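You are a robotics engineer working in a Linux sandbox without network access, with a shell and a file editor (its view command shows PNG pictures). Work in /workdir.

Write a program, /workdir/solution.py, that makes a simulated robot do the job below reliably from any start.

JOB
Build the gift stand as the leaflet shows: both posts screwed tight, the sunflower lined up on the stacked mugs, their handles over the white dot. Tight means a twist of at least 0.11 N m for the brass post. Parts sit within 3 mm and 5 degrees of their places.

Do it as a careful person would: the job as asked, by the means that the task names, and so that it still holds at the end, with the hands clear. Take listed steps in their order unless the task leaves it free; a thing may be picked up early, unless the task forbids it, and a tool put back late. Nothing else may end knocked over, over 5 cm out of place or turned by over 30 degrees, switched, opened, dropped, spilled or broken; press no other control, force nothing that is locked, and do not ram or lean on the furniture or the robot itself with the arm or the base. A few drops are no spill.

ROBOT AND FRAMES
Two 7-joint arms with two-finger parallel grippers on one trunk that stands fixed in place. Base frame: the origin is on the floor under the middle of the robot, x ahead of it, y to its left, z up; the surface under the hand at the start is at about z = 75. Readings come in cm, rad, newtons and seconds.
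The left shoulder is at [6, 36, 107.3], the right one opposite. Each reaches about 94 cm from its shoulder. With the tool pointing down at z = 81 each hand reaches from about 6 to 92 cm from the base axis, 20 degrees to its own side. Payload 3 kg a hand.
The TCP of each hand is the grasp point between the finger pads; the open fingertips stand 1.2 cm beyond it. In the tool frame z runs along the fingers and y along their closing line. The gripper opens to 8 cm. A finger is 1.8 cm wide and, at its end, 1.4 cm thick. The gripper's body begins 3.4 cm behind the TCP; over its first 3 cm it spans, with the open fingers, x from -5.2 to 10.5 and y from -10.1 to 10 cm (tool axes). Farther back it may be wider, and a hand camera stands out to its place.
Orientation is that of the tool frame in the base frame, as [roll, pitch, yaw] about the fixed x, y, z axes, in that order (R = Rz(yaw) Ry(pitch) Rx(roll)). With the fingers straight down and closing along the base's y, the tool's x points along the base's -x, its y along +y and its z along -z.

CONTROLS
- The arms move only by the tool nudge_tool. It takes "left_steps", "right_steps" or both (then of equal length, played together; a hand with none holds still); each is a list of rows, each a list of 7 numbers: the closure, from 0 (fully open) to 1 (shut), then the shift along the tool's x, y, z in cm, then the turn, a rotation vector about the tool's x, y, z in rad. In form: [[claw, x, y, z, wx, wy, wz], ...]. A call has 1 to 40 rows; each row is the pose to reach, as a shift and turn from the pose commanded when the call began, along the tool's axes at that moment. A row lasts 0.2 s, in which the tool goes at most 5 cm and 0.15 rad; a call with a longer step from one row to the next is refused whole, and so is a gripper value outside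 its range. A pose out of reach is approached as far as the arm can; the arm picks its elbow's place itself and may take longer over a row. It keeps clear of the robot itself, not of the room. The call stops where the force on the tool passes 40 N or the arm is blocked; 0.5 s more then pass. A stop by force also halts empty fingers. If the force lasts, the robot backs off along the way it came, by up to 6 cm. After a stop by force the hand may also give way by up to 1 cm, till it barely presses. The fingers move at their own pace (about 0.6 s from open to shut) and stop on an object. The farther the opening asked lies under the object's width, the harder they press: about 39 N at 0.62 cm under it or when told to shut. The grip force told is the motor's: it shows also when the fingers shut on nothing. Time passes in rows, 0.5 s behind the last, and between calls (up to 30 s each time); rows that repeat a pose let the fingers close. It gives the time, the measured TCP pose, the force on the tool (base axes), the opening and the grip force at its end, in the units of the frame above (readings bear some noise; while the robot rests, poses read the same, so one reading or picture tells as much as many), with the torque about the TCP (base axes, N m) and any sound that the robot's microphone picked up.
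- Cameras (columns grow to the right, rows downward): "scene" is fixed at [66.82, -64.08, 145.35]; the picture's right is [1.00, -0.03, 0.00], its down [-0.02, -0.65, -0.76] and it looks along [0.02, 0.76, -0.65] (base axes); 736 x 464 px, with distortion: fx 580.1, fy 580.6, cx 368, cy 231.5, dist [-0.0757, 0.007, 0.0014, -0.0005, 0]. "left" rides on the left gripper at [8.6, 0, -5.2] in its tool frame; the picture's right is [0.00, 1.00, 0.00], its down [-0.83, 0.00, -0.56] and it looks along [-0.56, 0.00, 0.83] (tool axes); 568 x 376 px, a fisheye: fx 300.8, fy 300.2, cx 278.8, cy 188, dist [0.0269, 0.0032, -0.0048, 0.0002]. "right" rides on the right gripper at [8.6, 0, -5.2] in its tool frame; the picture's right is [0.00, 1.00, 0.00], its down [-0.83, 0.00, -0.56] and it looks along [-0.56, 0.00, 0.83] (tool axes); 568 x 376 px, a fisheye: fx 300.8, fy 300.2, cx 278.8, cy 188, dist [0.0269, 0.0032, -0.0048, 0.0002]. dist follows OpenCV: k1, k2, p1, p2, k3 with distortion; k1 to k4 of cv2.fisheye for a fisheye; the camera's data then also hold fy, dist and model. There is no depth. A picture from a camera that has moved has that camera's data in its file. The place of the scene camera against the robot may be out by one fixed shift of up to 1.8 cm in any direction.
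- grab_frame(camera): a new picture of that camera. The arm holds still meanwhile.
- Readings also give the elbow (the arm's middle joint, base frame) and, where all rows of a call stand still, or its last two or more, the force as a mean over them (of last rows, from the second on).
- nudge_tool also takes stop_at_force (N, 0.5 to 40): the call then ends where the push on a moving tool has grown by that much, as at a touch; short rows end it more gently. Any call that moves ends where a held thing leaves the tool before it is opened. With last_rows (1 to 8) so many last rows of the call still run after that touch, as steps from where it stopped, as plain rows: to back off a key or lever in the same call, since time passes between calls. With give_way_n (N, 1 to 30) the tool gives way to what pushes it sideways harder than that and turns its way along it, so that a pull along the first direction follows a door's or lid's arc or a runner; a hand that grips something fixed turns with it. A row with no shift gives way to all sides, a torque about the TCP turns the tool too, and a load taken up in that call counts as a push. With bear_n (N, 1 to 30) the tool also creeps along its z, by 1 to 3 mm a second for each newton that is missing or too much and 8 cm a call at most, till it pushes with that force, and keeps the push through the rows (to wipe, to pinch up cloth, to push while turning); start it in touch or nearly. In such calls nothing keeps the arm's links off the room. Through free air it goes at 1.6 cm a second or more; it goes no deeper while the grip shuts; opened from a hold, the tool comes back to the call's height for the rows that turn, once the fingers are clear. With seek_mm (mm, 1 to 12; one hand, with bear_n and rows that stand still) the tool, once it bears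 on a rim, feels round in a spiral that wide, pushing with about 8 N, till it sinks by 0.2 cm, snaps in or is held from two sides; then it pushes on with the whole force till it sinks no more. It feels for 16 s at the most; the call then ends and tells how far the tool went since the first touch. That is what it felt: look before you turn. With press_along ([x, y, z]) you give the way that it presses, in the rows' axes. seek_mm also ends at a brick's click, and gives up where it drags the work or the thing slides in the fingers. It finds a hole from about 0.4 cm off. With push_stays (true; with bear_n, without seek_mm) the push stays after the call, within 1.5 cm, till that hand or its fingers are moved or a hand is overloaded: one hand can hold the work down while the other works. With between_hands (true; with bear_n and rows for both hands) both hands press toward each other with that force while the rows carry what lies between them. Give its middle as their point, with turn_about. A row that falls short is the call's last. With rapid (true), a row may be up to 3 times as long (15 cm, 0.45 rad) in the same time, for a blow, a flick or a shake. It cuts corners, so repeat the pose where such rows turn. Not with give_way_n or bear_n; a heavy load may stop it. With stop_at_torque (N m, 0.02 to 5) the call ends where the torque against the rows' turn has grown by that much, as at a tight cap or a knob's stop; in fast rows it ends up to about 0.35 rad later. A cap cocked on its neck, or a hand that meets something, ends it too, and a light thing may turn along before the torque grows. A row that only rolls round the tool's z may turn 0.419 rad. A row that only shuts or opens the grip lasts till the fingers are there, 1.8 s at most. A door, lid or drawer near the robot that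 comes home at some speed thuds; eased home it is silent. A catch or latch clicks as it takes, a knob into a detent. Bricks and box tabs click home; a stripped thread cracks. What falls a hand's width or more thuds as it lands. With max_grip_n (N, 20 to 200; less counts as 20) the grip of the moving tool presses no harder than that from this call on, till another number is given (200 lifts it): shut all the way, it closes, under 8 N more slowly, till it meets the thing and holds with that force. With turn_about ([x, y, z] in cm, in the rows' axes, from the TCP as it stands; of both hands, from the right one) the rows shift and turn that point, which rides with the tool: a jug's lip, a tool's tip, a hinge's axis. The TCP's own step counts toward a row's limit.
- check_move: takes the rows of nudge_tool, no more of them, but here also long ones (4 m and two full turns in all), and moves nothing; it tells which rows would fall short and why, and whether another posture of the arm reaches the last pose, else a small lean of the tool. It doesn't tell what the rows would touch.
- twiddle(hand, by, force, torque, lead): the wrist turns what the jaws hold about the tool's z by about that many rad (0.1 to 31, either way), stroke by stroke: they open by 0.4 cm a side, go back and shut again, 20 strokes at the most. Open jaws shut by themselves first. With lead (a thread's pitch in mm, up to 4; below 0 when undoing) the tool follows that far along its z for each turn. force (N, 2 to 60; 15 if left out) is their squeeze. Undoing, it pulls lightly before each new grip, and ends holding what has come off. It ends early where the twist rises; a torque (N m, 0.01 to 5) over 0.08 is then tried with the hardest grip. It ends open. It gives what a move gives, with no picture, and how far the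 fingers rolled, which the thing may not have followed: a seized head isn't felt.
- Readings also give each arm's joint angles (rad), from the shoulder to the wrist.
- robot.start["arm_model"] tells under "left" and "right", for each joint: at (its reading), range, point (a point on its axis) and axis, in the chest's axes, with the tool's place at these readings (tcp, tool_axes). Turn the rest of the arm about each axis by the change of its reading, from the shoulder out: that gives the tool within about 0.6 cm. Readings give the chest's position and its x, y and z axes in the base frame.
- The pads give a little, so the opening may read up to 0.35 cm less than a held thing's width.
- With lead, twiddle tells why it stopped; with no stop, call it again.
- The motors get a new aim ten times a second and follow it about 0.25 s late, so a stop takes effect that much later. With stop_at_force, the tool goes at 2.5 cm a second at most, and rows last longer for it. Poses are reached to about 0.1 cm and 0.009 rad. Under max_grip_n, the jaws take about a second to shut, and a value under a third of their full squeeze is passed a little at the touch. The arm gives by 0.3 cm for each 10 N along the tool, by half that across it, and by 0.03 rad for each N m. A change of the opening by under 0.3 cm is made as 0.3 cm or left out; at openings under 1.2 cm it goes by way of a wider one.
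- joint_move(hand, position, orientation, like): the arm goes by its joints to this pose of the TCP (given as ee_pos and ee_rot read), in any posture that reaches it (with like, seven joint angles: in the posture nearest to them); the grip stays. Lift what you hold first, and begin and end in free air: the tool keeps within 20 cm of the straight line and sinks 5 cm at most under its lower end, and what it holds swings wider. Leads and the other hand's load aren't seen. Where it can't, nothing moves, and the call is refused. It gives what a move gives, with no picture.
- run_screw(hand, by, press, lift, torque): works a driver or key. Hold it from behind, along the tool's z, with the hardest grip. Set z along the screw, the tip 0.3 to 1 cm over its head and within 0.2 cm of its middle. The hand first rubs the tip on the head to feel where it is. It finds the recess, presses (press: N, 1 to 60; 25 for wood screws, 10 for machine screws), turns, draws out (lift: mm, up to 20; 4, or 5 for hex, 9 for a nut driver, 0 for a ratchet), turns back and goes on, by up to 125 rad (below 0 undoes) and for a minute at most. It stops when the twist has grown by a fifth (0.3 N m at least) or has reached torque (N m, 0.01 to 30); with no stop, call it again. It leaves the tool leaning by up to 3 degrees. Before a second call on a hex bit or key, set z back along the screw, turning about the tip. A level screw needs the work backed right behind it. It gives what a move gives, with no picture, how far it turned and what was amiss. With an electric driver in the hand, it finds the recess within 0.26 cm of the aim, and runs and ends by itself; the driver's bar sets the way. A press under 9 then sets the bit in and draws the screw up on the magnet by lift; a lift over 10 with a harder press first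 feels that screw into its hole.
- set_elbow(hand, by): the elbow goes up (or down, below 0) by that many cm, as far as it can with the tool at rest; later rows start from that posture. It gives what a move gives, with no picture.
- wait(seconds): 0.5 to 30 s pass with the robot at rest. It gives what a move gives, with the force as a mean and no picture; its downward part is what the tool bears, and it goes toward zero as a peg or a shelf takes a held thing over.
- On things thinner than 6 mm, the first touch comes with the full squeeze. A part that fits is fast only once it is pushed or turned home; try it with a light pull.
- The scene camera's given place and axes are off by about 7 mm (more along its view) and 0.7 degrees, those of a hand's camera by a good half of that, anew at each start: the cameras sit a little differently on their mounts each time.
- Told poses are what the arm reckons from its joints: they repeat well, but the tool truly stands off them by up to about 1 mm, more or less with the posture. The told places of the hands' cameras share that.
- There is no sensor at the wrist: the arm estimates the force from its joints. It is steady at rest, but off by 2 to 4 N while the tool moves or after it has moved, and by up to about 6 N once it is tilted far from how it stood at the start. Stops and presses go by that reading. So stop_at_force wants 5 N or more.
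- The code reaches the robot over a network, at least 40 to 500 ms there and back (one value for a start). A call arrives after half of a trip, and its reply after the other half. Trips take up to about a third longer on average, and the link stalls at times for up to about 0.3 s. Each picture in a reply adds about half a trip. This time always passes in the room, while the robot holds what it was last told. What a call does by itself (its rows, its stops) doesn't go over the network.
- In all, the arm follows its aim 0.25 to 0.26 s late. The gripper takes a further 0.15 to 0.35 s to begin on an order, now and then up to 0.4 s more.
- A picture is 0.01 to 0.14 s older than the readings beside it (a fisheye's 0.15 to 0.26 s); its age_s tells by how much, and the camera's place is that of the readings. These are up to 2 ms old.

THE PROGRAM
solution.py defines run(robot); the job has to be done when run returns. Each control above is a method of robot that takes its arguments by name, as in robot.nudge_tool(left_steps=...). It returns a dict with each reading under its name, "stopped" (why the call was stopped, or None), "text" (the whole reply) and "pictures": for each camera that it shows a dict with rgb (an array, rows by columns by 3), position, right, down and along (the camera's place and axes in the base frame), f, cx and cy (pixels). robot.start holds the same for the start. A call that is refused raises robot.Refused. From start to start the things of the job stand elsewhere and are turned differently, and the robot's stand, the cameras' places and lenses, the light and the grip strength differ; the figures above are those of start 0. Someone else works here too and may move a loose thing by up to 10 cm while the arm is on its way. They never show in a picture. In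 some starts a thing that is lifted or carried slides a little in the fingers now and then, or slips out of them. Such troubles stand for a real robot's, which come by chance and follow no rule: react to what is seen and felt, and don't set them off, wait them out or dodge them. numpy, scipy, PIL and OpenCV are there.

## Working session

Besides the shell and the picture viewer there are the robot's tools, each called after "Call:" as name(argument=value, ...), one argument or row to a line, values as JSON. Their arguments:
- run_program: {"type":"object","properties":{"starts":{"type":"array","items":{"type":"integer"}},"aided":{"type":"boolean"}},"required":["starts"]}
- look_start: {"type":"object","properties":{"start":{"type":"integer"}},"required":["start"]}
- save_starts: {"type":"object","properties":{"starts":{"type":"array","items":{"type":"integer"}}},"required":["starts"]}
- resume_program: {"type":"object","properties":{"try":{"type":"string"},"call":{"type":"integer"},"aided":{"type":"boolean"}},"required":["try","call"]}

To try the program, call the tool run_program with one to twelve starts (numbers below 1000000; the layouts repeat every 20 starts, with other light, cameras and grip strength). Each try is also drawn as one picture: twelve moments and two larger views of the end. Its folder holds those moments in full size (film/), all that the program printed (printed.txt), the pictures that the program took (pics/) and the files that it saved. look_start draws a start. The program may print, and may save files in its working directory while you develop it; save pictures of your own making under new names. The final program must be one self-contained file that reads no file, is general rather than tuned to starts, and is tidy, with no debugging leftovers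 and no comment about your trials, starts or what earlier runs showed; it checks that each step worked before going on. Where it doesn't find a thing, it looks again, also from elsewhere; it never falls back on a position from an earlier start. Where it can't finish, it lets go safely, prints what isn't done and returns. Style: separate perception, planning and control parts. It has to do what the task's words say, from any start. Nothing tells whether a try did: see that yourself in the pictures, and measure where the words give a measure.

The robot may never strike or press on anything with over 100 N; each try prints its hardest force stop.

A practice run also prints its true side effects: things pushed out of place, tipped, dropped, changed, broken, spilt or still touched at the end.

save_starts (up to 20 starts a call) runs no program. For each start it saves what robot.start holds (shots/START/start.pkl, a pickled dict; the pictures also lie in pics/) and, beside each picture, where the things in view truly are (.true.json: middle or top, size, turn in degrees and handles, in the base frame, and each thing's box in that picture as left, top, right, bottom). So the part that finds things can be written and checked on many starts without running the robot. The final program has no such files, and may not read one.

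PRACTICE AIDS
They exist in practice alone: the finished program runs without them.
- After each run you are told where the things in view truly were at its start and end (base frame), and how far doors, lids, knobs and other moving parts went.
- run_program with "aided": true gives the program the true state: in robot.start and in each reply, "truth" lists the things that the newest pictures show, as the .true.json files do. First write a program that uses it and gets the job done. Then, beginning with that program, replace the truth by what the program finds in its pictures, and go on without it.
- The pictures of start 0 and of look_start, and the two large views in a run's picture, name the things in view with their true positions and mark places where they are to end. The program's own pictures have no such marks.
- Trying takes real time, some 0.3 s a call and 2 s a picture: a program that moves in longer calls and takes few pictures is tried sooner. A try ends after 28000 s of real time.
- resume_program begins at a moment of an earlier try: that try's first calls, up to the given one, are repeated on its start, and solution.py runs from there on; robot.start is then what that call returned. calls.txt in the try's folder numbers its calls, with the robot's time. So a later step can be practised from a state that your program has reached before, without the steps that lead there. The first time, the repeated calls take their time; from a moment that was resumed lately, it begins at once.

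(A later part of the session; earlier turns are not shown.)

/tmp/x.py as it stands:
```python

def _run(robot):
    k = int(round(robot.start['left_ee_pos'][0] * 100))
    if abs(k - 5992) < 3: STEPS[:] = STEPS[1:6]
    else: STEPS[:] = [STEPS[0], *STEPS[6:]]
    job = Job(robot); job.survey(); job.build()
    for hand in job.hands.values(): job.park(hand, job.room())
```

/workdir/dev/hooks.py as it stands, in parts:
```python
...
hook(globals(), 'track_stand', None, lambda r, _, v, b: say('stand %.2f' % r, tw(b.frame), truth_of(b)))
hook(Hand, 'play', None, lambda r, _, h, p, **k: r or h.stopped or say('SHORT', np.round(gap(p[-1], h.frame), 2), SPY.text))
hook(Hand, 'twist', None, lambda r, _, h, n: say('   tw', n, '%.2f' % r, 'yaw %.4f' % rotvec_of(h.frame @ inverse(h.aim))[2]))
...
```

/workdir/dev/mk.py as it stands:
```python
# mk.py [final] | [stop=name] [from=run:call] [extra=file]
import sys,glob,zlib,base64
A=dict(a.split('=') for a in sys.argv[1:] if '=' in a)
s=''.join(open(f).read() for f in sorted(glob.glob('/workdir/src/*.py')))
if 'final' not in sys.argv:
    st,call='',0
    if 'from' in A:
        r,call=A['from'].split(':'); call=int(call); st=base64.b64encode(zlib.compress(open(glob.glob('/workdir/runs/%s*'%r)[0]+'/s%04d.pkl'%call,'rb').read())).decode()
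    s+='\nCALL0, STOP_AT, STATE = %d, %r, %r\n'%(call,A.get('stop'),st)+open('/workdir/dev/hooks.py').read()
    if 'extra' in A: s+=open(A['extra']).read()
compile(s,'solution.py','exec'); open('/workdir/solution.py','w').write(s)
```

```bash
cd /workdir && cat src/f_arm.py src/g_plan.py
```

```text
# ======================================================================================
# Planning: what the arms reach, and ways that keep clear of things
# ======================================================================================

UPPER_ARM, FOREARM, FOREARM_SKEW = 32.66, 39.28, 12.1 * DEG
FLANGE_BACK, WRIST_OFFSET, LINK_RADIUS = 20.7, 8.8, 6.0
ROLL_MIDDLE, ROLL_RANGE = 45 * DEG, 164 * DEG
TRAVEL_MARGINS, MARGIN_SLOPES = np.array([1.5, 6.0]), np.array([0.1, 0.4])


@dataclass
class Posture:
    """An arm's posture with the elbow up. Its ease is 1 well within the arm's limits and 0 at one."""
    flange: np.ndarray
    wrist: np.ndarray
    elbow: np.ndarray
    roll: np.ndarray
    ease: np.ndarray


@dataclass(frozen=True)
class Arm:
    """Rolls count about the tool's z, toward the side on which the last joint has more travel."""
    side: str
    sign: int

    @property
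    def shoulder(self):
        return np.array([6, 36 * self.sign, 107.3])

    def posture(self, tools):
        fingers = tools[..., :3, 2]
        flange = tools[..., :3, 3] - FLANGE_BACK * fingers
        forearm = unit(flange - self.shoulder) - 0.2 * Z
        for _ in range(4):
            outward = unit(forearm - dot(forearm, fingers)[..., None] * fingers)
            wrist = flange - WRIST_OFFSET * outward
            stretch, ahead = np.linalg.norm(wrist - self.shoulder, axis=-1), unit(wrist - self.shoulder)
            up = unit(Z - ahead[..., 2:] * ahead)
            cosine = (stretch ** 2 + FOREARM ** 2 - UPPER_ARM ** 2) / (2 * stretch * FOREARM)
            rise = np.arccos(np.minimum(cosine, 1))[..., None]
            forearm = ahead * np.cos(rise + FOREARM_SKEW) - up * np.sin(rise + FOREARM_SKEW)
        elbow = wrist - FOREARM * (ahead * np.cos(rise) - up * np.sin(rise))
        roll = np.arctan2(dot(outward, tools[..., :3, 1]), -dot(outward, tools[..., :3, 0]))
        roll = wrap(self.sign * roll - ROLL_MIDDLE)
        bend = np.arccos(np.clip(dot(forearm, fingers), -1, 1))
        ease = np.minimum.reduce([(UPPER_ARM + FOREARM - stretch) / 2.5, (ROLL_RANGE - np.abs(roll)) / 0.4,
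                                  (bend - 0.1) / 0.45, np.ones_like(bend)])
        return Posture(flange, wrist, elbow, roll + ROLL_MIDDLE, ease)

    def parts(self, tool, opening):
        """The hand and the links behind it, as things."""
        posture = self.posture(tool)
        links = [(posture.flange, posture.wrist), (posture.wrist, posture.elbow)]
        return [Thing("arm", hand_shape(round(opening, 1)), tool),
                *(Thing("arm", shape, pose(start, rot(swing(Z, end - start))))
                  for shape, (start, end) in zip(LINKS, links))]

    def unrolled(self, position, lean):
        azimuth = np.arctan2(*(position - self.shoulder)[1::-1])
        return rot([*lean, 0]) @ rot(Z * azimuth) @ TOOL_DOWN

    def coordinates(self, tool):
        """Position, lean and roll: straight lines in these keep the last joint within its travel."""
        lean = swing(-Z, tool[:3, 2])[:2]
        roll = self.sign * yaw_of(self.unrolled(tool[:3, 3], lean).T @ tool[:3, :3])
        joint = self.posture(tool).roll
        return np.r_[tool[:3, 3], lean, joint + wrap(roll - joint)]

    def leg(self, start, end, step, turn):
        """Poses from one (left out) to another, no further apart than a step and a turn."""
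        first, last = self.coordinates(start), self.coordinates(end)
        count = max(1, int(np.ceil(gap(start, end)[0] / step)))
        while True:
            poses = [pose(at[:3], self.unrolled(at[:3], at[3:5]) @ rot(Z * self.sign * at[5]))
                     for at in np.linspace(first, last, count + 1)]
            widest = max(gap(a, b)[1] for a, b in zip(poses, poses[1:]))
            if widest <= turn:
                return poses[1:]
            count = int(count * widest / turn) + 1


ARMS = [Arm("left", 1), Arm("right", -1)]
LINKS = [Shape([rod(2 * LINK_RADIUS - 1, -4, WRIST_OFFSET + 4)]), Shape([rod(2 * LINK_RADIUS, -4, FOREARM)])]


class Room:
    """The table's height and the things on it that the arms must keep clear of."""

    def __init__(self, table, things):
        self.table, self.points = table, surface_of(things)

    def margins(self, arm, tool, opening, load=None):
        """How far an arm and the part that it carries are from the things, and how high over the table."""
        parts = arm.parts(tool, opening) + ([load.at(tool @ load.local)] if load else [])
        height = min(apply(part.frame, part.shape.corners)[:, 2].min() for part in parts) - self.table
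        return np.array([min(separation(part, self.points) for part in parts), height])

    def clearance(self, arm, tool, opening):
        return min(self.margins(arm, tool, opening) * (1, 4))


def detours(arm, tool):
    back = unit((arm.shoulder - tool[:3, 3]) * (1, 1, 0))
    return [shifted(tool, back * far + Z * high) for far in (0, 7, 15) for high in (0, 4, 9, 15, 22)]


def routes(room, arm, start, end, opening, load=None):
    """Yields lists of waypoints from one tool pose to another, the shortest clear one first."""
    ends = [(tool, room.margins(arm, tool, opening, load)) for tool in (start, end)]
    nodes = detours(arm, start) + detours(arm, end)
    last = len(nodes) // 2

    def passable(tool, share):
        need = np.min([TRAVEL_MARGINS, *(have - 0.25 + MARGIN_SLOPES * gap(tool, at)[0] for at, have in ends)], 0)
        return (arm.posture(tool).ease > -0.25
                and np.all(room.margins(arm, tool, opening, load) > np.minimum(need, share * need)))

    @lru_cache(None)
    def clear(first, second, share):
        return first == second or all(passable(tool, share)
                                      for tool in arm.leg(nodes[first], nodes[second], 1.5, 0.12)[::-1])

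    def length(chain):
        return sum(gap(nodes[a], nodes[b])[0] + (a != b) for a, b in zip(chain, chain[1:]))

    chains = sorted(((0, out, back, last) for out in range(last) for back in range(last, len(nodes))), key=length)
    for share in (1.0, 0.4):
        for _, out, back, _ in chains:
            if clear(0, out, share) and clear(back, last, share) and clear(out, back, share):
                yield [nodes[index] for index in dict.fromkeys((out, back, last)) if index]


# ======================================================================================
# Planning: grasps, and transfers of a part from one place to another
# ======================================================================================

PAD_MIDDLE = 0.25
STAND_OFF = 5.0
POST_HOLD = (0, 0, 18.3)
LEAST_CLEARANCE, AMPLE_CLEARANCE, CLEARANCE_WORTH = 0.1, 0.7, 1.5


@dataclass(eq=False)
class Grasp:
    """The tool's pose in a part's frame, the part's width there, and the openings before and after."""
    tool: np.ndarray
    width: float
    opening: float
    release: float
    merit: float


def grasp(point, azimuth, pitch, camera_up, widths, merit):
    axes = tool_axes(azimuth * DEG, pitch * DEG, camera_up)
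    return Grasp(pose(point - PAD_MIDDLE * axes[:, 2], axes), *widths, merit)


def bar_grasp(y, pitch, camera_up, tip_height, opening):
    height = tip_height + (1.2 - PAD_MIDDLE) * np.cos(pitch * DEG) + 0.9 * np.sin(pitch * DEG)
    merit = 0.2 * (opening - 4) - 0.02 * abs(y) - (0.004 if camera_up else 0.01) * pitch
    return grasp((0, y, height), -90, pitch, camera_up, (2.4, opening, opening), merit)


def turns_about_z(count):
    return np.array([upright((0, 0, 0), 2 * np.pi * index / count) for index in range(count)])


@dataclass
class Handling:
    """How a kind of part is held, which of its poses look alike, and how far it is lifted off its rest.

    On the way down it meets the rim of its seat, and then comes to rest, at the given heights over its place.
    """
    grasps: list
    symmetries: np.ndarray
    lift: float
    rim: float
    rest: float = 0.0


HANDLING = {
    POST: Handling([grasp(POST_HOLD, 0, pitch, up, (2.1, 4.5, 3.4), -0.01 * abs(pitch - 25) - 0.2 * up)
                    for pitch in (15, 25, 35, 45) for up in (False, True)], turns_about_z(24), 5.0, 1.2, 0.4),
    MUG: Handling([grasp((0, 0, 3.9), azimuth + flip, pitch, up, (5.5, 8.0, 7.0), -0.01 * abs(pitch - 15 - 20 * up))
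                   for azimuth in range(-60, 61, 10) for flip in (0, 180)
                   for up, pitches in ((True, (0, 15, 30, 42, 52)), (False, (10, 20, 30))) for pitch in pitches],
                  turns_about_z(1), 2.0, RECESS_DEPTH),
    COASTER: Handling([grasp((x, 0, 6.35), 0, pitch, True, (0.5, 1.4, 1.0), -0.01 * abs(pitch - 40))
                       for x in (-2.0, -2.8) for pitch in (25, 35, 45, 55)]
                      + [grasp((0, 0, 5.9), azimuth, pitch, False, (7.0, 8.0, 7.8), -0.01 * abs(pitch - 10))
                         for azimuth in (-90, 90) for pitch in (0, 10, 20, 30, 40)], turns_about_z(1), 2.5, SLOT_DEPTH),
    BAR: Handling([bar_grasp(y, pitch, up, *fingers) for y in np.arange(-11, 11.1, 0.5)
                   for up, pitches in ((True, (0, 15, 30, 40)), (False, (0, 10, 20))) for pitch in pitches
                   for fingers in ((0.2, 4.0), (0.3, 2.9))], turns_about_z(2), 2.5, 1.5),
    SPOON: Handling([grasp((-0.25, 0, 9.3), 0, pitch, True, (0.4, 1.8, 0.9), -0.01 * abs(pitch - 40))
                     for pitch in (30, 40, 50)], turns_about_z(1), 5.0, 7.3)}


@dataclass
class Access:
    """A way for an arm to get at a part in a pose: the grasp, and the shift from it to the stand-off."""
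    arm: Arm
    grasp: Grasp
    frame: np.ndarray
    retreat: np.ndarray
    score: float

    @property
    def tool(self):
        return self.frame @ self.grasp.tool


def ease_at(arm, frames, grasps, lift):
    """For each grasp and frame: the arm's ease at the grasp and with the part lifted."""
    tools = frames[None] @ np.array([one.tool for one in grasps])[:, None]
    return np.minimum(arm.posture(tools).ease, arm.posture(pose(lift * Z) @ tools).ease)


class Site:
    """Where a part is to be taken from or put, with the ways to get at it there by each (arm, grasp).

    The part may also be put tilted about its own y axis, by any of the given tilts.
    """

    def __init__(self, room, part, taking, lift=None, tilts=(0.0,)):
        handling = HANDLING[part.shape]
        self.room, self.part, self.taking, self.lift = room, part, taking, lift or handling.lift
        self.frames = np.concatenate([part.frame @ pose(rotation=rot(Y * tilt)) @ handling.symmetries
                                      for tilt in tilts])
        merits = np.repeat(-3 * np.abs(tilts), len(handling.symmetries))
        self.scores, self.found = {}, {}
        for arm in ARMS:
            for one, ease in zip(handling.grasps, ease_at(arm, self.frames, handling.grasps, self.lift)):
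                if ease.max() > 0:
                    self.scores[arm, one] = np.where(ease > 0, np.sqrt(np.abs(ease)) + merits + one.merit, -9)

    def hope(self, key):
        """The best score that an access by this arm and grasp can have, as far as is known."""
        if key in self.found:
            return self.found[key].score if self.found[key] else -9
        return self.scores[key].max() + CLEARANCE_WORTH if key in self.scores else -9

    def access(self, key):
        if key not in self.found:
            best, scores = None, self.scores[key]
            for index in np.argsort(-scores):
                if scores[index] > -9 and (best is None or best.score < scores[index] + CLEARANCE_WORTH - 0.1):
                    new = self.examine(*key, self.frames[index], scores[index])
                    best = new if new and (best is None or new.score > best.score) else best
            self.found[key] = best
        return self.found[key]

    def examine(self, arm, one, frame, score):
        tool, opening = frame @ one.tool, one.opening if self.taking else one.release
        own = self.part.at(frame).surface()

        def clearance(shifts, opening, least, leaving):
            for there in (shifted(tool, shift) for shift in shifts):
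                if least > LEAST_CLEARANCE:
                    least = min(least, self.room.clearance(arm, there, opening))
                    if leaving:
                        apart = separation(arm.parts(there, opening)[0], own, AMPLE_CLEARANCE)
                        least = least if apart > (opening - one.width) / 2 - 0.05 else min(least, apart)
            return least

        least = clearance([0 * Z], opening, AMPLE_CLEARANCE, True)
        least = clearance(np.outer((0.3, 1), self.lift * Z), one.width, least, False)
        best, retreat = LEAST_CLEARANCE, None
        for way in (-tool[:3, 2], Z, unit(-tool[:3, 2] * (1, 1, 0) + 0.2 * Z)):
            if best < least - 0.03 and arm.posture(shifted(tool, STAND_OFF * way)).ease > 0:
                have = clearance(np.outer((0.8, 2.2, STAND_OFF), way), opening, least, True)
                best, retreat = (have, STAND_OFF * way) if have > best + 0.02 else (best, retreat)
        if retreat is not None:
            return Access(arm, one, frame, retreat, score + CLEARANCE_WORTH * best / AMPLE_CLEARANCE)

    def leading(self, count):
        """Some of the best accesses."""
        keys = sorted(self.scores, key=lambda key: -self.hope(key))
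        return list(itertools.islice(filter(None, map(self.access, keys)), count))


@dataclass
class Transfer:
    pick: Access
    put: Access
    score: float


def transfers(source, target):
    """Yields the ways to carry a part between two sites with one grasp, the best first."""
    def hope(key):
        ends = source.hope(key), target.hope(key)
        return 0.7 * min(ends) + 0.15 * sum(ends) if min(ends) > -9 else -9

    hopes = {key: hope(key) for key in target.scores if hope(key) > -9}
    while hopes:
        key = max(hopes, key=hopes.get)
        expected = hopes.pop(key)
        if target.access(key) and source.access(key):
            if hope(key) > expected - 0.05:
                yield Transfer(source.access(key), target.access(key), hope(key))
            else:
                hopes[key] = hope(key)


def depth_in(area, points):
    return min(cv2.pointPolygonTest(area, (float(x), float(y)), True) for x, y, _ in points)


def stopovers(source, target, area):
    """Yields transfers to a free spot within an area of the table, from which the part can go on to the target."""
    part, symmetries = source.part, HANDLING[source.part.shape].symmetries
    places = [place for place in np.r_[area.mean(0), target.room.table] + lattice(0.7 * np.ptp(area, axis=0), 2.5)
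              if depth_in(area, [place]) > 3 and np.linalg.norm(target.room.points - place, axis=1).min() > 3.5]
    spots = np.array([pose(place) @ turn for place in places for turn in turns_about_z(24)[:24 // len(symmetries)]])
    frames, hopes = (spots[:, None] @ symmetries).reshape(-1, 4, 4), []
    for site in (source, target):
        hope = np.full(len(spots), -9.0)
        for end in site.leading(30):
            ease = ease_at(end.arm, frames, [end.grasp], 2).reshape(len(spots), -1).max(1)
            hope = np.maximum(hope, np.where(ease > 0, np.minimum(end.score, 1.5 + ease + end.grasp.merit), -9))
        hopes.append(hope)
    for index in np.argsort(-np.min(hopes, 0) - 0.1 * np.sum(hopes, 0))[:np.sum(np.min(hopes, 0) > -9)]:
        spot = part.at(spots[index])
        if depth_in(area, apply(spot.frame, part.shape.corners)) > -3 and separation(spot, target.room.points, 3) > 2.5:
            onward = next(transfers(Site(target.room, spot, True), target), None)
            there = onward and next(transfers(source, Site(source.room, spot, False, 2.0)), None)
            if there:
                yield Transfer(there.pick, there.put, min(there.score, onward.score))


def stroke_of(site):
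    """The accesses along the best clockwise arc, a multiple of 30 degrees long, on which an arm can turn a post."""
    arcs = [(0, [])]
    for (arm, one), scores in site.scores.items():
        rolls = arm.posture(site.frames @ one.tool).roll
        ways = [site.examine(arm, one, frame, score) if score > -9 else None
                for frame, score in zip(site.frames, scores)]
        for start, count in itertools.product(range(len(ways)), (3, 5, 7)):
            indices = start - np.arange(count)
            arc, haste = [ways[index] for index in indices], np.abs(np.diff(rolls[indices])).max()
            if all(arc) and haste < 0.65:
                arcs.append((min(way.score for way in arc) + 0.3 * count - haste, arc))
    return best_first(arcs)[0][1]


# Where the hands' cameras look over the kit from: the eye's place from the base, azimuth, pitch, camera up.
SURVEYS = {
    "left": [((-20, 8, 29), -15, 0, False), ((-6, 18, 30), -105, 0, False),
             ((-2, 14, 35), -10, 34, True), ((-16, 10, 32), -10, 34, True)],
    "right": [((-24, -24, 29), 30, 0, False), ((-10, -34, 31), 100, 0, False),
              ((-2, -12, 36), 15, 34, True), ((-15, -10, 33), 15, 34, True)]}


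def lookout(eye, azimuth, pitch, camera_up):
    axes = tool_axes(azimuth * DEG, pitch * DEG, camera_up)
    return pose(eye - axes @ CAMERA_AT, axes)


def parking(arm, tool):
    """A pose out of the other arm's and the fixed camera's way, with the hand rolled much as it is."""
    roll = np.clip(arm.coordinates(tool)[5], 0, np.pi)
    position = np.array([46, 41 * arm.sign, 106])
    return pose(position, arm.unrolled(position, (0, 0)) @ rot(Z * arm.sign * roll))
```

```bash
cd /workdir && cat src/h_control.py src/i_job.py; ls runs
```

```text
# ======================================================================================
# Control: one hand
# ======================================================================================

MOST_ROWS = 40
TRAVEL_STEP, TRAVEL_TURN = 3.0, 0.12
TOUCH_FORCE = 6.0


class Mishap(Exception):
    """A step went wrong in a way that looking again and trying again may put right."""

    def __init__(self, what, lost=None):
        super().__init__(what)
        self.lost = lost


class Hand:
    """Moves an arm by tool poses in the base frame, and keeps its latest readings.

    aim is the commanded pose, frame the measured one, and load the part that it holds.
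    """

    def __init__(self, robot, arm):
        self.robot, self.arm, self.mount = robot, arm, Offset()
        self.load, self.opening = None, FULL_OPENING
        self.read(robot.start)
        self.aim = self.frame

    def read(self, reply):
        position, angles, self.force, self.torque, self.width = (
            reply[f"{self.arm.side}_{name}"] for name in ("ee_pos", "ee_rot", "force", "wrist_torque", "grip_width"))
        self.frame = pose(position, Rotation.from_euler("xyz", angles).as_matrix())
        self.stopped = reply.get("stopped")

    def rows(self, poses, openings):
        """The poses as rows for the robot, with turns that grow on past half a revolution."""
        rows, turn = [], np.zeros(3)
        for step, opening in zip(inverse(self.aim) @ np.array(poses), openings):
            short = rotvec_of(step)
            turn = min(short, short - 2 * np.pi * unit(short), key=lambda other: np.linalg.norm(other - turn))
            rows.append([1 - opening / FULL_OPENING, *step[:3, 3].tolist(), *turn.tolist()])
        return {f"{self.arm.side}_steps": rows}

    def play(self, poses, openings=None, **options):
        """Goes through the poses; tells whether the last one was reached without a stop."""
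        openings = openings or [self.opening] * len(poses)
        for first in range(0, len(poses), MOST_ROWS):
            chunk, widths = poses[first:first + MOST_ROWS], openings[first:first + MOST_ROWS]
            self.read(self.robot.nudge_tool(**self.rows(chunk, widths), **options))
            self.aim = self.reached([self.aim, *chunk]) if self.stopped else chunk[-1]
            self.opening = widths[-1]
            distance, angle = gap(self.aim, self.frame)
            if distance > 0.6 or angle > 0.05:
                self.aim = self.frame
                return False
            if self.stopped:
                return False
        return True

    def reached(self, path):
        """The pose on a path that is nearest to the measured one, which is what a stop leaves commanded."""
        poses = [between(a, b, share) for a, b in zip(path, path[1:]) for share in np.linspace(0, 1, 11)]
        return min(poses, key=lambda tool: np.dot(gap(tool, self.frame), (1, 10)))

    def rest(self):
        """Lets the arm come to rest, and brings the aim toward the pose that is then measured."""
        self.read(self.robot.wait(seconds=0.8))
        self.aim = between(self.aim, self.frame, 0.3)

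    def grip(self, opening):
        if opening != self.opening:
            self.play([self.aim], [opening])

    def twist(self, readings):
        """The mean of some readings of the torque about the vertical, the first being the one at hand."""
        total = self.torque[2]
        for _ in range(readings - 1):
            self.read(self.robot.wait(seconds=0.5))
            total += self.torque[2]
        return total / readings

    def slide(self, goal, step=0.5, force=None):
        """Goes straight to a pose, or until the push has grown by a force; tells whether it got there."""
        distance, angle = gap(self.aim, goal)
        count = int(max(distance / step, angle / (0.1 * min(step, 1)))) + 1
        poses = [between(self.aim, goal, share) for share in np.linspace(0, 1, count + 1)[1:]]
        return self.play(poses, **({"stop_at_force": force} if force else {}))

    def along(self, waypoints):
        legs = zip([self.aim, *waypoints], waypoints)
        return [tool for start, end in legs for tool in (*self.arm.leg(start, end, TRAVEL_STEP, TRAVEL_TURN), end)]

    def reaches(self, poses):
        rows = self.rows(poses[::-(len(poses) // MOST_ROWS + 1)][::-1], itertools.repeat(self.opening))
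        return "fall short" not in self.robot.check_move(**rows)["text"]

    def travel(self, goal, room):
        """Goes to a pose by a way that keeps clear of the room."""
        ways = routes(room, self.arm, self.aim, goal, self.width, self.load)
        paths = (self.along(waypoints) for waypoints in itertools.islice(ways, 8))
        path = next(filter(self.reaches, paths), None)
        if not path:
            raise Mishap(f"the {self.arm.side} arm has no clear way")
        if not self.play(path):
            raise Mishap(f"the {self.arm.side} arm was stopped on its way")


# ======================================================================================
# The job
# ======================================================================================

HOVER = 1.0
TIGHT_TWIST, MOST_TURNS = 0.16, 8
PATIENCE = 5
DITHER = [(0, 0), (0, 1), (0, -1), (1, 0), (-1, 0), (1, 1), (-1, -1), (1, -1), (-1, 1), (0, 2), (0, -2), (2, 0), (-2, 0)]


class Job:
    def __init__(self, robot):
        self.robot, self.mount = robot, Offset()
        self.hands = {arm: Hand(robot, arm) for arm in ARMS}
        self.things, self.placed, self.area = {}, {}, None

    # Looking

    @property
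    def table(self):
        return self.things["base"].position[2] - BASE_HEIGHT

    def room(self, *without, more=()):
        return Room(self.table, [*(thing for name, thing in self.things.items() if name not in without), *more])

    def look(self, hand=None):
        """A view from a hand's camera, once the hand rests, or from the fixed camera."""
        if hand:
            hand.rest()
        camera = hand.arm.side if hand else "scene"
        picture = self.robot.grab_frame(camera=camera)["pictures"][camera]
        arms = [part for other in self.hands.values() for part in other.arm.parts(other.frame, other.width)]
        return View(picture, (hand or self).mount, arms, self.things)

    def park(self, hand, room):
        goal = parking(hand.arm, hand.aim)
        if gap(hand.aim, goal)[0] > 1:
            hand.travel(goal, room)

    def take_turn(self, arm):
        """The arm's hand, once the other one is out of its way."""
        for other in self.hands.values():
            if other.arm != arm:
                self.park(other, self.room())
        return self.hands[arm]

    def survey(self):
        overhead = Room(TABLE_GUESS[2] + 22, [])
        for hand in self.hands.values():
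            self.park(hand, overhead)
        fixed = self.look()
        base = candidates([fixed], Thing("base", BASE, upright(TABLE_GUESS + BASE_HEIGHT * Z)), TABLE_REACH)[0][1]
        views, tools = [], []
        for hand in self.hands.values():
            for eye, *turn in SURVEYS[hand.arm.side]:
                hand.travel(lookout(base.position + eye, *turn), overhead)
                views.append(self.look(hand))
                tools.append(hand.frame)
            self.park(hand, overhead)
        calibrate(views, tools, base)
        self.things["base"] = base
        find_kit(views, self.things)
        fit([(fixed, thing) for thing in self.things.values()], {self.mount: SCENE_FREEDOM},
            (12, 10, 8, 6, 4, 3, 2, 2))
        self.area = cv2.convexHull(np.float32(self.room("leaflet").points[:, :2]))[:, 0]

    # Handling one part

    def approach(self, part, access):
        """Brings the open fingers around a part; gives the hand."""
        hand = self.take_turn(access.arm)
        hand.grip(access.grasp.opening)
        hand.travel(shifted(access.tool, access.retreat), self.room())
        part.frame = access.frame
        view = self.look(hand)
        if track_resting([view], part) < 0.4:
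            raise Mishap(f"the {part.name} is not where it was", lost=part)
        distance, angle = gap(part.frame, access.frame)
        if distance > 1.0 or angle > 0.2:
            raise Mishap(f"the {part.name} lies otherwise than planned")
        turn = rot(Z * yaw_of(part.frame @ inverse(access.frame)))
        tool = pose((part.frame @ access.grasp.tool)[:3, 3], turn @ access.tool[:3, :3])
        hand.slide(shifted(tool, access.retreat), 1.0)
        if not hand.slide(tool, force=8.0):
            hand.slide(shifted(tool, access.retreat))
            raise Mishap(f"the fingers met something on their way to the {part.name}")
        return hand

    def pick(self, part, access):
        hand = self.approach(part, access)
        hand.grip(0.0)
        if abs(hand.width - access.grasp.width + 0.1) > 0.35:
            self.release(hand, access.grasp.opening, access.retreat)
            raise Mishap(f"the fingers did not get hold of the {part.name}")
        miss = inverse(part.frame @ access.grasp.tool) @ hand.frame
        held = access.grasp.tool @ pose(miss[:3, 3] * (1, 0, 1), rot(rotvec_of(miss) * Y))
        hand.load, part.carrier, part.local = part, hand, inverse(held)
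        if not hand.slide(shifted(hand.aim, HANDLING[part.shape].lift * Z), force=15.0):
            raise Mishap(f"the {part.name} did not come free")
        return hand

    def release(self, hand, opening, retreat):
        if hand.load:
            hand.load.ride(None)
        hand.load = None
        hand.grip(opening)
        hand.slide(shifted(hand.aim, retreat), force=10.0)

    def lower(self, hand, goal, rim, rest):
        """Lowers the held part past a rim to where it rests, both given as heights over a tool pose."""
        heights = [rim + 0.4]
        while heights[-1] > rest - 0.5:
            heights.append(heights[-1] - (0.3 if rest + 0.6 < heights[-1] < rim - 0.4 else 0.1))
        for offset in DITHER:
            path = [shifted(goal, [*np.multiply(offset, 0.07), height]) for height in heights]
            hand.slide(path[0], 0.3)
            hand.play(path[1:], stop_at_force=TOUCH_FORCE)
            if hand.frame[2, 3] - goal[2, 3] < rest + 0.22:
                return
        raise Mishap(f"the {hand.load.name} does not go into its seat")

    def put(self, hand, access, rim, rest):
        part, base = hand.load, self.things["base"]
        place = inverse(base.frame) @ access.frame
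        hand.travel(shifted(access.frame, (rim + HOVER) * Z) @ inverse(part.local), self.room(part.name))
        views = [self.look(hand), self.look()]
        track_stand(views, base)
        if track_held(views, part, hand.frame) < 0.3:
            raise Mishap(f"the {part.name} does not show in the fingers")
        self.lower(hand, base.frame @ place @ inverse(part.local), rim, rest)
        self.release(hand, access.grasp.release, access.retreat)
        views = [self.look(hand), self.look()]
        track_stand(views, base)
        fit([(view, part) for view in views], {part: freedom((0.2, 0.2, 0.1), (0.01, 0.01, 0.05))}, (6, 4, 3, 2, 2))

    def screw(self, post):
        """Turns a post, stroke by stroke, until the fingers slip on it with more than the twist that is asked."""
        arc = stroke_of(Site(self.room(post.name), post, True, 0.1))
        hand = self.approach(post, arc[0])
        start, axis = hand.aim, apply(post.frame, POST_HOLD)
        turn = [turned(start, -Z * 7.5 * DEG * index, axis) for index in range(2 * len(arc) - 1)]
        while len(turn) > 5 and not hand.reaches(turn):
            turn = turn[:-4]
        back, opened, twists = [], arc[0].grasp.release, [0.0]
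        while min(twists[-3:]) < TIGHT_TWIST and len(twists) * (len(turn) - 1) < 48 * MOST_TURNS:
            if not hand.play([*back, start, *turn, turn[-1]], [opened] * (len(back) + 1) + [0.0] * (len(turn) + 1)):
                break
            readings = 4 if twists[-1] > TIGHT_TWIST else 1
            held = hand.twist(readings)
            hand.grip(opened)
            twists.append(held - hand.twist(readings))
            back = turn[-2::-1]
        self.release(hand, arc[0].grasp.opening, min(arc, key=lambda way: gap(way.tool, hand.frame)[1]).retreat)
        track_stand([self.look(hand), self.look()], self.things["base"])
        if min(twists[-3:]) < TIGHT_TWIST:
            raise Mishap(f"the {post.name} did not get tight")

    # The leaflet's steps

    def stage(self, source, target, least):
        """Moves a part to a spot from where it goes to the target better than by a given score, if there is one."""
        way = max(itertools.islice(stopovers(source, target, self.area), 4), default=None, key=lambda way: way.score)
        if way and way.score > least:
            self.put(self.pick(source.part, way.pick), way.put, 0.0, 0.0)
            return True

    def target(self, part, place, more=()):
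        frame = self.things["base"].frame @ place
        tilts = np.array((0, -3, -6) if part.shape is BAR else (0,)) * DEG
        return Site(self.room(part.name, more=more), part.at(frame), False, HANDLING[part.shape].rim + HOVER, tilts)

    def advance(self, names, places):
        """Brings one of some parts to the hardest of their places, or to a stopover on the way there."""
        sources = [Site(self.room(name), self.things[name], True) for name in names]
        options = []
        for place in places:
            target = self.target(sources[0].part, place)
            ways = [(way.score, way, source) for source in sources for way in itertools.islice(transfers(source, target), 1)]
            options.append((*best_first(ways or [(-9, None, sources[0])])[0], target, place))
        score, way, source, target, place = best_first(options)[-1]
        part, handling = source.part, HANDLING[source.part.shape]
        if score < 1.3 and part.shape in (MUG, BAR) and self.stage(source, target, score + 0.3):
            return
        if not way:
            raise Mishap(f"no grasp brings the {part.name} to its place")
        self.put(self.pick(part, way.pick), way.put, handling.rim, handling.rest)
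        if part.shape is POST:
            self.screw(part)
            part.frame = self.things["base"].frame @ place
        part.ride(self.things["base"])
        self.placed[part.name] = place

    def search(self, near):
        """Looks for the missing parts from one lookout after another, the nearest to a place first."""
        base = self.things["base"]
        lookouts = [(hand, lookout(base.position + eye + 4 * Z, *turn))
                    for hand in self.hands.values() for eye, *turn in SURVEYS[hand.arm.side]]
        views = [self.look()]
        for hand, tool in sorted(lookouts, key=lambda entry: np.linalg.norm(apply(entry[1], CAMERA_AT) - near)):
            self.take_turn(hand.arm).travel(tool, self.room())
            views.append(self.look(hand))
            find_kit(views, self.things)
            if all(name in self.things for names, _ in STEPS for name in names):
                return

    def recover(self, mishap):
        if mishap.lost:
            hand = min(self.hands.values(), key=lambda hand: gap(hand.frame, mishap.lost.frame)[0])
            hand.slide(shifted(hand.aim, 6 * Z), force=10.0)
            del self.things[mishap.lost.name]
            self.search(mishap.lost.position)

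    def build(self):
        for names, places in STEPS:
            mishaps = 0
            while any(name not in self.placed for name in names):
                taken = [self.placed[name] for name in names if name in self.placed]
                try:
                    self.advance([name for name in names if name not in self.placed],
                                 [place for place in places if not any(np.allclose(place, other) for other in taken)])
                except Mishap as mishap:
                    mishaps += 1
                    if mishaps > PATIENCE or any(hand.load for hand in self.hands.values()):
                        raise
                    self.recover(mishap)


def run(robot):
    job = Job(robot)
    job.survey()
    job.build()
    for hand in job.hands.values():
        job.park(hand, job.room())
002_start1
003_start0
004_start0
005_start7
006_start0
007_start0
007_start1
007_start2
007_start3
008_start0
009_start0
010_start0
011_start0
012_start0
012_start1
012_start10
012_start15
012_start16
012_start3
012_start7
012_start8
013_start0
014_start1
014_start10
014_start15
014_start16
014_start19
014_start7
015_start0
016_start0
017_start0
018_start0
019_start0
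020_start0
020_start2
```

```bash
cd /workdir && sed -i "s/lambda r, _, h, p, \*\*k: r or h.stopped/lambda r, _, h, p, *a, **k: r or h.stopped/" dev/hooks.py && grep -n "'play'" dev/hooks.py && ./py dev/mk.py extra=/tmp/x.py && cat dev/lg.sh dev/show.py dev/rep.py dev/lib.py
```

```text
66:hook(Hand, 'play', None, lambda r, _, h, p, *a, **k: r or h.stopped or say('SHORT', np.round(gap(p[-1], h.frame), 2), SPY.text))
#!/bin/bash
# lg.sh run : log without plain moves
cat /workdir/runs/$1*/log.txt | grep -v 's     [lr] ' | cut -c1-${2:-210}
# show.py run name[,name] call call ...   overlays with the state at the following save
from rep import *
r=sys.argv[1]; names=sys.argv[2].split(','); ims=[]
for n in map(int,sys.argv[3:]):
    v=vload(r,n); ts=[t for k,t in v.things.items() if any(x in k for x in names)]
    ims.append(overlay(v,ts,crop='all',size=(640,480)))
sheet(ims,min(3,len(ims)))
from lib import *
import glob as G,os
SHAPES={k:v for k,v in list(globals().items()) if isinstance(v,Shape)}
def unname(n): return SHAPES[n] if isinstance(n,str) else Shape([Solid(*s) for s in n])
def rd(r): return sorted(G.glob('/workdir/runs/%s*'%r))[0] if not os.path.isdir('/workdir/runs/'+r) else '/workdir/runs/'+r
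def calls(r): return [int(os.path.basename(f)[1:5]) for f in sorted(G.glob(rd(r)+'/v*.pkl'))]
def vload(r,n,W=None,M=None):
    d=pickle.load(open(rd(r)+'/v%04d.pkl'%n,'rb')); S=d['state']
    if W is None: W={k:Thing(k,unname(s),f) for k,(s,f) in S['things'].items()}
    arms=[p for a in ARMS for p in a.parts(S['hands'][a.side]['tool'],S['hands'][a.side]['width'])]
    m=M[d['cam']] if M else Offset(S['mount'] if d['cam']=='scene' else S['hands'][d['cam']]['mount'])
    v=View(d['pic'],m,arms,W); v.cam=d['cam']; v.S=S; v.truth=d['truth']; v.tool=None if v.cam=='scene' else S['hands'][v.cam]['tool']
    return v
def resid(pairs,key=lambda r:(round(float(r['radius']),2),round(float(r['centre'][2])//1.0),r['face'].any()),reach=3):
    D={}
    for v,t in pairs:
        tr=trace(v,t)
        if not len(tr.points): continue
        m,c=nearest_edges(v,tr,reach); sc=np.linalg.norm(tr.points-v.eye,axis=1)/v.lens[1]
        for i,mi,ci,s in zip(tr.rows,m,c,sc): D.setdefault(key(t.shape.outline[i]),[]).append((mi*s,ci,mi))
    for k in sorted(D):
        a=np.array(D[k]); g=a[a[:,1]>.3]
        print(k,len(a),'found %.2f'%(len(g)/len(a)),'med %.3f cm %.2f px'%(np.median(g[:,0]),np.median(g[:,2])) if len(g) else '',end=' | ')
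    print()
import glob as _g, pickle, sys, time
for _f in sorted(_g.glob('/workdir/src/*.py')): exec(compile(open(_f).read(), _f, 'exec'))
np.set_printoptions(precision=2, suppress=True, linewidth=180)
def load(run, n): return pickle.load(open(_g.glob('/workdir/runs/%s*' % run)[0] + f'/{n}.pkl', 'rb'))
def bgr(im, g=0.75): return (255 * np.clip(im[:, :, ::-1], 0, 1) ** g).astype(np.uint8).copy()
def overlay(view, things, sc=3, crop=True, pad=15, size=None):
    trs = [trace(view, t) for t in things]
    px = np.concatenate([t.pixels for t in trs] + [view.project(t.surface()) for t in things if crop == 'all'])
    h, w = view.image.shape[:2]; x0, y0, x1, y1 = 0, 0, w, h
    if crop and len(px):
        x0, y0 = np.clip(px.min(0) - pad, 0, [w - 2, h - 2]).astype(int); x1, y1 = np.clip(px.max(0) + pad, [x0 + 1, y0 + 1], [w, h]).astype(int)
    if size: sc = min(size[0] / (x1 - x0), size[1] / (y1 - y0))
    im = cv2.resize(bgr(view.image[y0:y1, x0:x1]), None, fx=sc, fy=sc, interpolation=cv2.INTER_CUBIC)
    for t in trs:
        if not len(t.points): continue
        m, c = nearest_edges(view, t, 2)
        for p, mi, ci in zip(t.pixels, m, c):
            q = ((p - [x0, y0] + 0.5) * sc - 0.5)
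            cv2.circle(im, tuple((q * 16).astype(int).tolist()), 18, (0, 255, 0) if ci > 0.3 and abs(mi) < 0.9 else (0, 0, 255), -1, cv2.LINE_AA, 4)
    if size: im = np.pad(im, ((0, max(0, size[1] - im.shape[0])), (0, max(0, size[0] - im.shape[1])), (0, 0)))[:size[1], :size[0]]
    return im
def grid(view, o, a, b, ar, br, s=50, g=0.75, step=1):
    o, a, b = map(lambda x: np.array(x, float), (o, a, b))
    P = o + (ar[0] + np.arange(int((ar[1] - ar[0]) * s)) / s)[None, :, None] * a + (br[1] - np.arange(int((br[1] - br[0]) * s)) / s)[:, None, None] * b
    im = bgr(cv2.remap(view.image, view.project(P).astype(np.float32), None, cv2.INTER_CUBIC), g)
    for u in range(int(np.ceil(ar[0])), int(ar[1]) + 1, step):
        x = int(round((u - ar[0]) * s)); cv2.putText(im, str(u), (x + 2, 12), 0, 0.4, (0, 255, 255), 1)
        for v in range(int(np.ceil(br[0])), int(br[1]) + 1, step): cv2.drawMarker(im, (x, int(round((br[1] - v) * s))), (0, 0, 255), 0, 5, 1)
    for v in range(int(np.ceil(br[0])), int(br[1]) + 1, step): cv2.putText(im, str(v), (2, int((br[1] - v) * s) - 2), 0, 0.4, (0, 255, 255), 1)
    return im
def hst(ims):
    h = max(i.shape[0] for i in ims); return np.hstack([np.pad(i, ((0, h - i.shape[0]), (0, 4), (0, 0))) for i in ims])
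def vst(ims):
    w = max(i.shape[1] for i in ims); return np.vstack([np.pad(i, ((0, 4), (0, w - i.shape[1]), (0, 0))) for i in ims])
def sheet(ims, cols, name='a'): cv2.imwrite(f'/workdir/v/{name}.png', vst([hst(ims[i:i + cols]) for i in range(0, len(ims), cols)]))
def tw(f): return np.r_[f[:3, 3], rotvec_of(f) / DEG]
```

Call:
run_program(
  starts=[0,2],
  aided=true,
)

```text
start 0: the program ran to its end; ended at 301 s after 151 calls; force stops 0; side effects: none; picture: runs/021_start0/film.png
truly, at the start (base frame, cm): green stacking mug middle [78.1, 27.3, 77.5], turned 169.0 degrees; teal stacking mug middle [65.2, 9.7, 77.5], turned -80.0 degrees; blue stacking mug middle [89.7, 26.5, 77.5], turned 25.0 degrees; orange stacking mug middle [67.3, 23.1, 77.5], turned -113.0 degrees; bamboo bar middle [71.5, 3.5, 76.8], turned -90.0 degrees; sunflower coaster middle [63.2, 0.9, 78.9], turned 90.0 degrees; mocha spoon middle [64.9, -17.0, 80.6], turned -90.0 degrees; sunflower coaster middle [63.2, -2.4, 78.9], turned 90.0 degrees; mocha spoon middle [68.2, -17.0, 80.6], turned -90.0 degrees; sunflower coaster middle [63.2, -5.7, 78.9], turned 90.0 degrees; mocha spoon middle [71.5, -17.0, 80.6], turned -90.0 degrees; sunflower coaster middle [63.2, -8.9, 78.9], turned -90.0 degrees; mocha spoon middle [74.8, -17.0, 80.6], turned -90.0 degrees; brass post middle [81.8, -17.0, 85.7], turned -90.0 degrees; brass post middle [88.6, -17.0, 85.7], turned -90.0 degrees; cream tape roll middle [64.2, -30.7, 75.9], turned -90.0 degrees
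truly, at the end (base frame, cm): green stacking mug middle [80.5, 2.7, 79.0], turned -90.0 degrees; teal stacking mug middle [80.5, 2.7, 83.5], turned -91.0 degrees; blue stacking mug middle [80.5, 2.7, 88.0], turned -90.0 degrees; orange stacking mug middle [80.6, 2.7, 92.5], turned -90.0 degrees; bamboo bar middle [71.5, 3.5, 76.8], turned -90.0 degrees; sunflower coaster middle [63.2, 0.9, 78.9], turned 90.0 degrees; mocha spoon middle [64.9, -17.0, 80.6], turned -90.0 degrees; sunflower coaster middle [63.2, -2.4, 78.9], turned 90.0 degrees; mocha spoon middle [68.2, -17.0, 80.6], turned -90.0 degrees; sunflower coaster middle [63.2, -5.7, 78.9], turned 90.0 degrees; mocha spoon middle [71.5, -17.0, 80.6], turned -90.0 degrees; sunflower coaster middle [63.2, -8.9, 78.9], turned -90.0 degrees; mocha spoon middle [74.8, -17.0, 80.6], turned -90.0 degrees; brass post middle [81.8, -17.0, 85.7], turned -90.0 degrees; brass post middle [88.6, -17.0, 85.7], turned -90.0 degrees; slate stand base middle [81.9, 3.5, 76.6], turned -90.0 degrees
#110 MISHAP the blue mug lies otherwise than planned
#151 MISHAP no grasp brings the coaster 1 to its place
#151 MISHAP no grasp brings the coaster 1 to its place
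#151 MISHAP no grasp brings the coaster 1 to its place
#151 MISHAP no grasp brings the coaster 1 to its place
#151 MISHAP no grasp brings the coaster 1 to its place
#151 MISHAP no grasp brings the coaster 1 to its place
Mishap('no grasp brings the coaster 1 to its place')
calls 151 time 300.9 cpu 204

start 2: the program ran to its end; ended at 171 s after 81 calls; force stops 0; side effects: stand post0 is still touched; picture: runs/021_start2/film.png
truly, at the start (base frame, cm): green stacking mug middle [75.4, 25.5, 77.5], turned -100.0 degrees; teal stacking mug middle [65.2, 9.0, 77.5], turned -95.0 degrees; blue stacking mug middle [90.5, 22.8, 77.5], turned 82.0 degrees; orange stacking mug middle [62.8, 21.1, 77.5], turned -32.0 degrees; bamboo bar middle [71.5, 3.5, 76.8], turned -90.0 degrees; sunflower coaster middle [63.2, 0.9, 78.9], turned 90.0 degrees; mocha spoon middle [64.9, -17.0, 80.6], turned -90.0 degrees; sunflower coaster middle [63.2, -2.4, 78.9], turned 90.0 degrees; mocha spoon middle [68.2, -17.0, 80.6], turned -90.0 degrees; sunflower coaster middle [63.2, -5.7, 78.9], turned 90.0 degrees; mocha spoon middle [71.5, -17.0, 80.6], turned -90.0 degrees; sunflower coaster middle [63.2, -8.9, 78.9], turned -90.0 degrees; mocha spoon middle [74.8, -17.0, 80.6], turned -90.0 degrees; brass post middle [81.8, -17.0, 85.7], turned -90.0 degrees; brass post middle [88.6, -17.0, 85.7], turned -90.0 degrees; tape spool middle [61.7, -55.0, 77.1], turned -90.0 degrees
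truly, at the end (base frame, cm): green stacking mug middle [75.4, 25.5, 77.5], turned -100.0 degrees; teal stacking mug middle [65.2, 9.0, 77.5], turned -95.0 degrees; blue stacking mug middle [90.5, 22.8, 77.5], turned 82.0 degrees; orange stacking mug middle [62.8, 21.1, 77.5], turned -32.0 degrees; bamboo bar middle [71.5, 3.5, 76.8], turned -90.0 degrees; sunflower coaster middle [63.2, 0.9, 78.9], turned 90.0 degrees; mocha spoon middle [64.9, -17.0, 80.6], turned -90.0 degrees; sunflower coaster middle [63.2, -2.4, 78.9], turned 90.0 degrees; mocha spoon middle [68.2, -17.0, 80.6], turned -90.0 degrees; sunflower coaster middle [63.2, -5.7, 78.9], turned 90.0 degrees; mocha spoon middle [71.5, -17.0, 80.6], turned -90.0 degrees; sunflower coaster middle [63.2, -8.9, 78.9], turned -90.0 degrees; mocha spoon middle [74.8, -17.0, 80.6], turned -90.0 degrees; brass post middle [85.7, 8.5, 88.5], turned -151.0 degrees; brass post middle [88.6, -17.0, 85.7], turned -90.0 degrees; slate stand base middle [81.9, 3.5, 76.6], turned -90.0 degrees
#81 MISHAP the post 1 does not go into its seat
Mishap('the post 1 does not go into its seat')
calls 81 time 170.5 cpu 171
```

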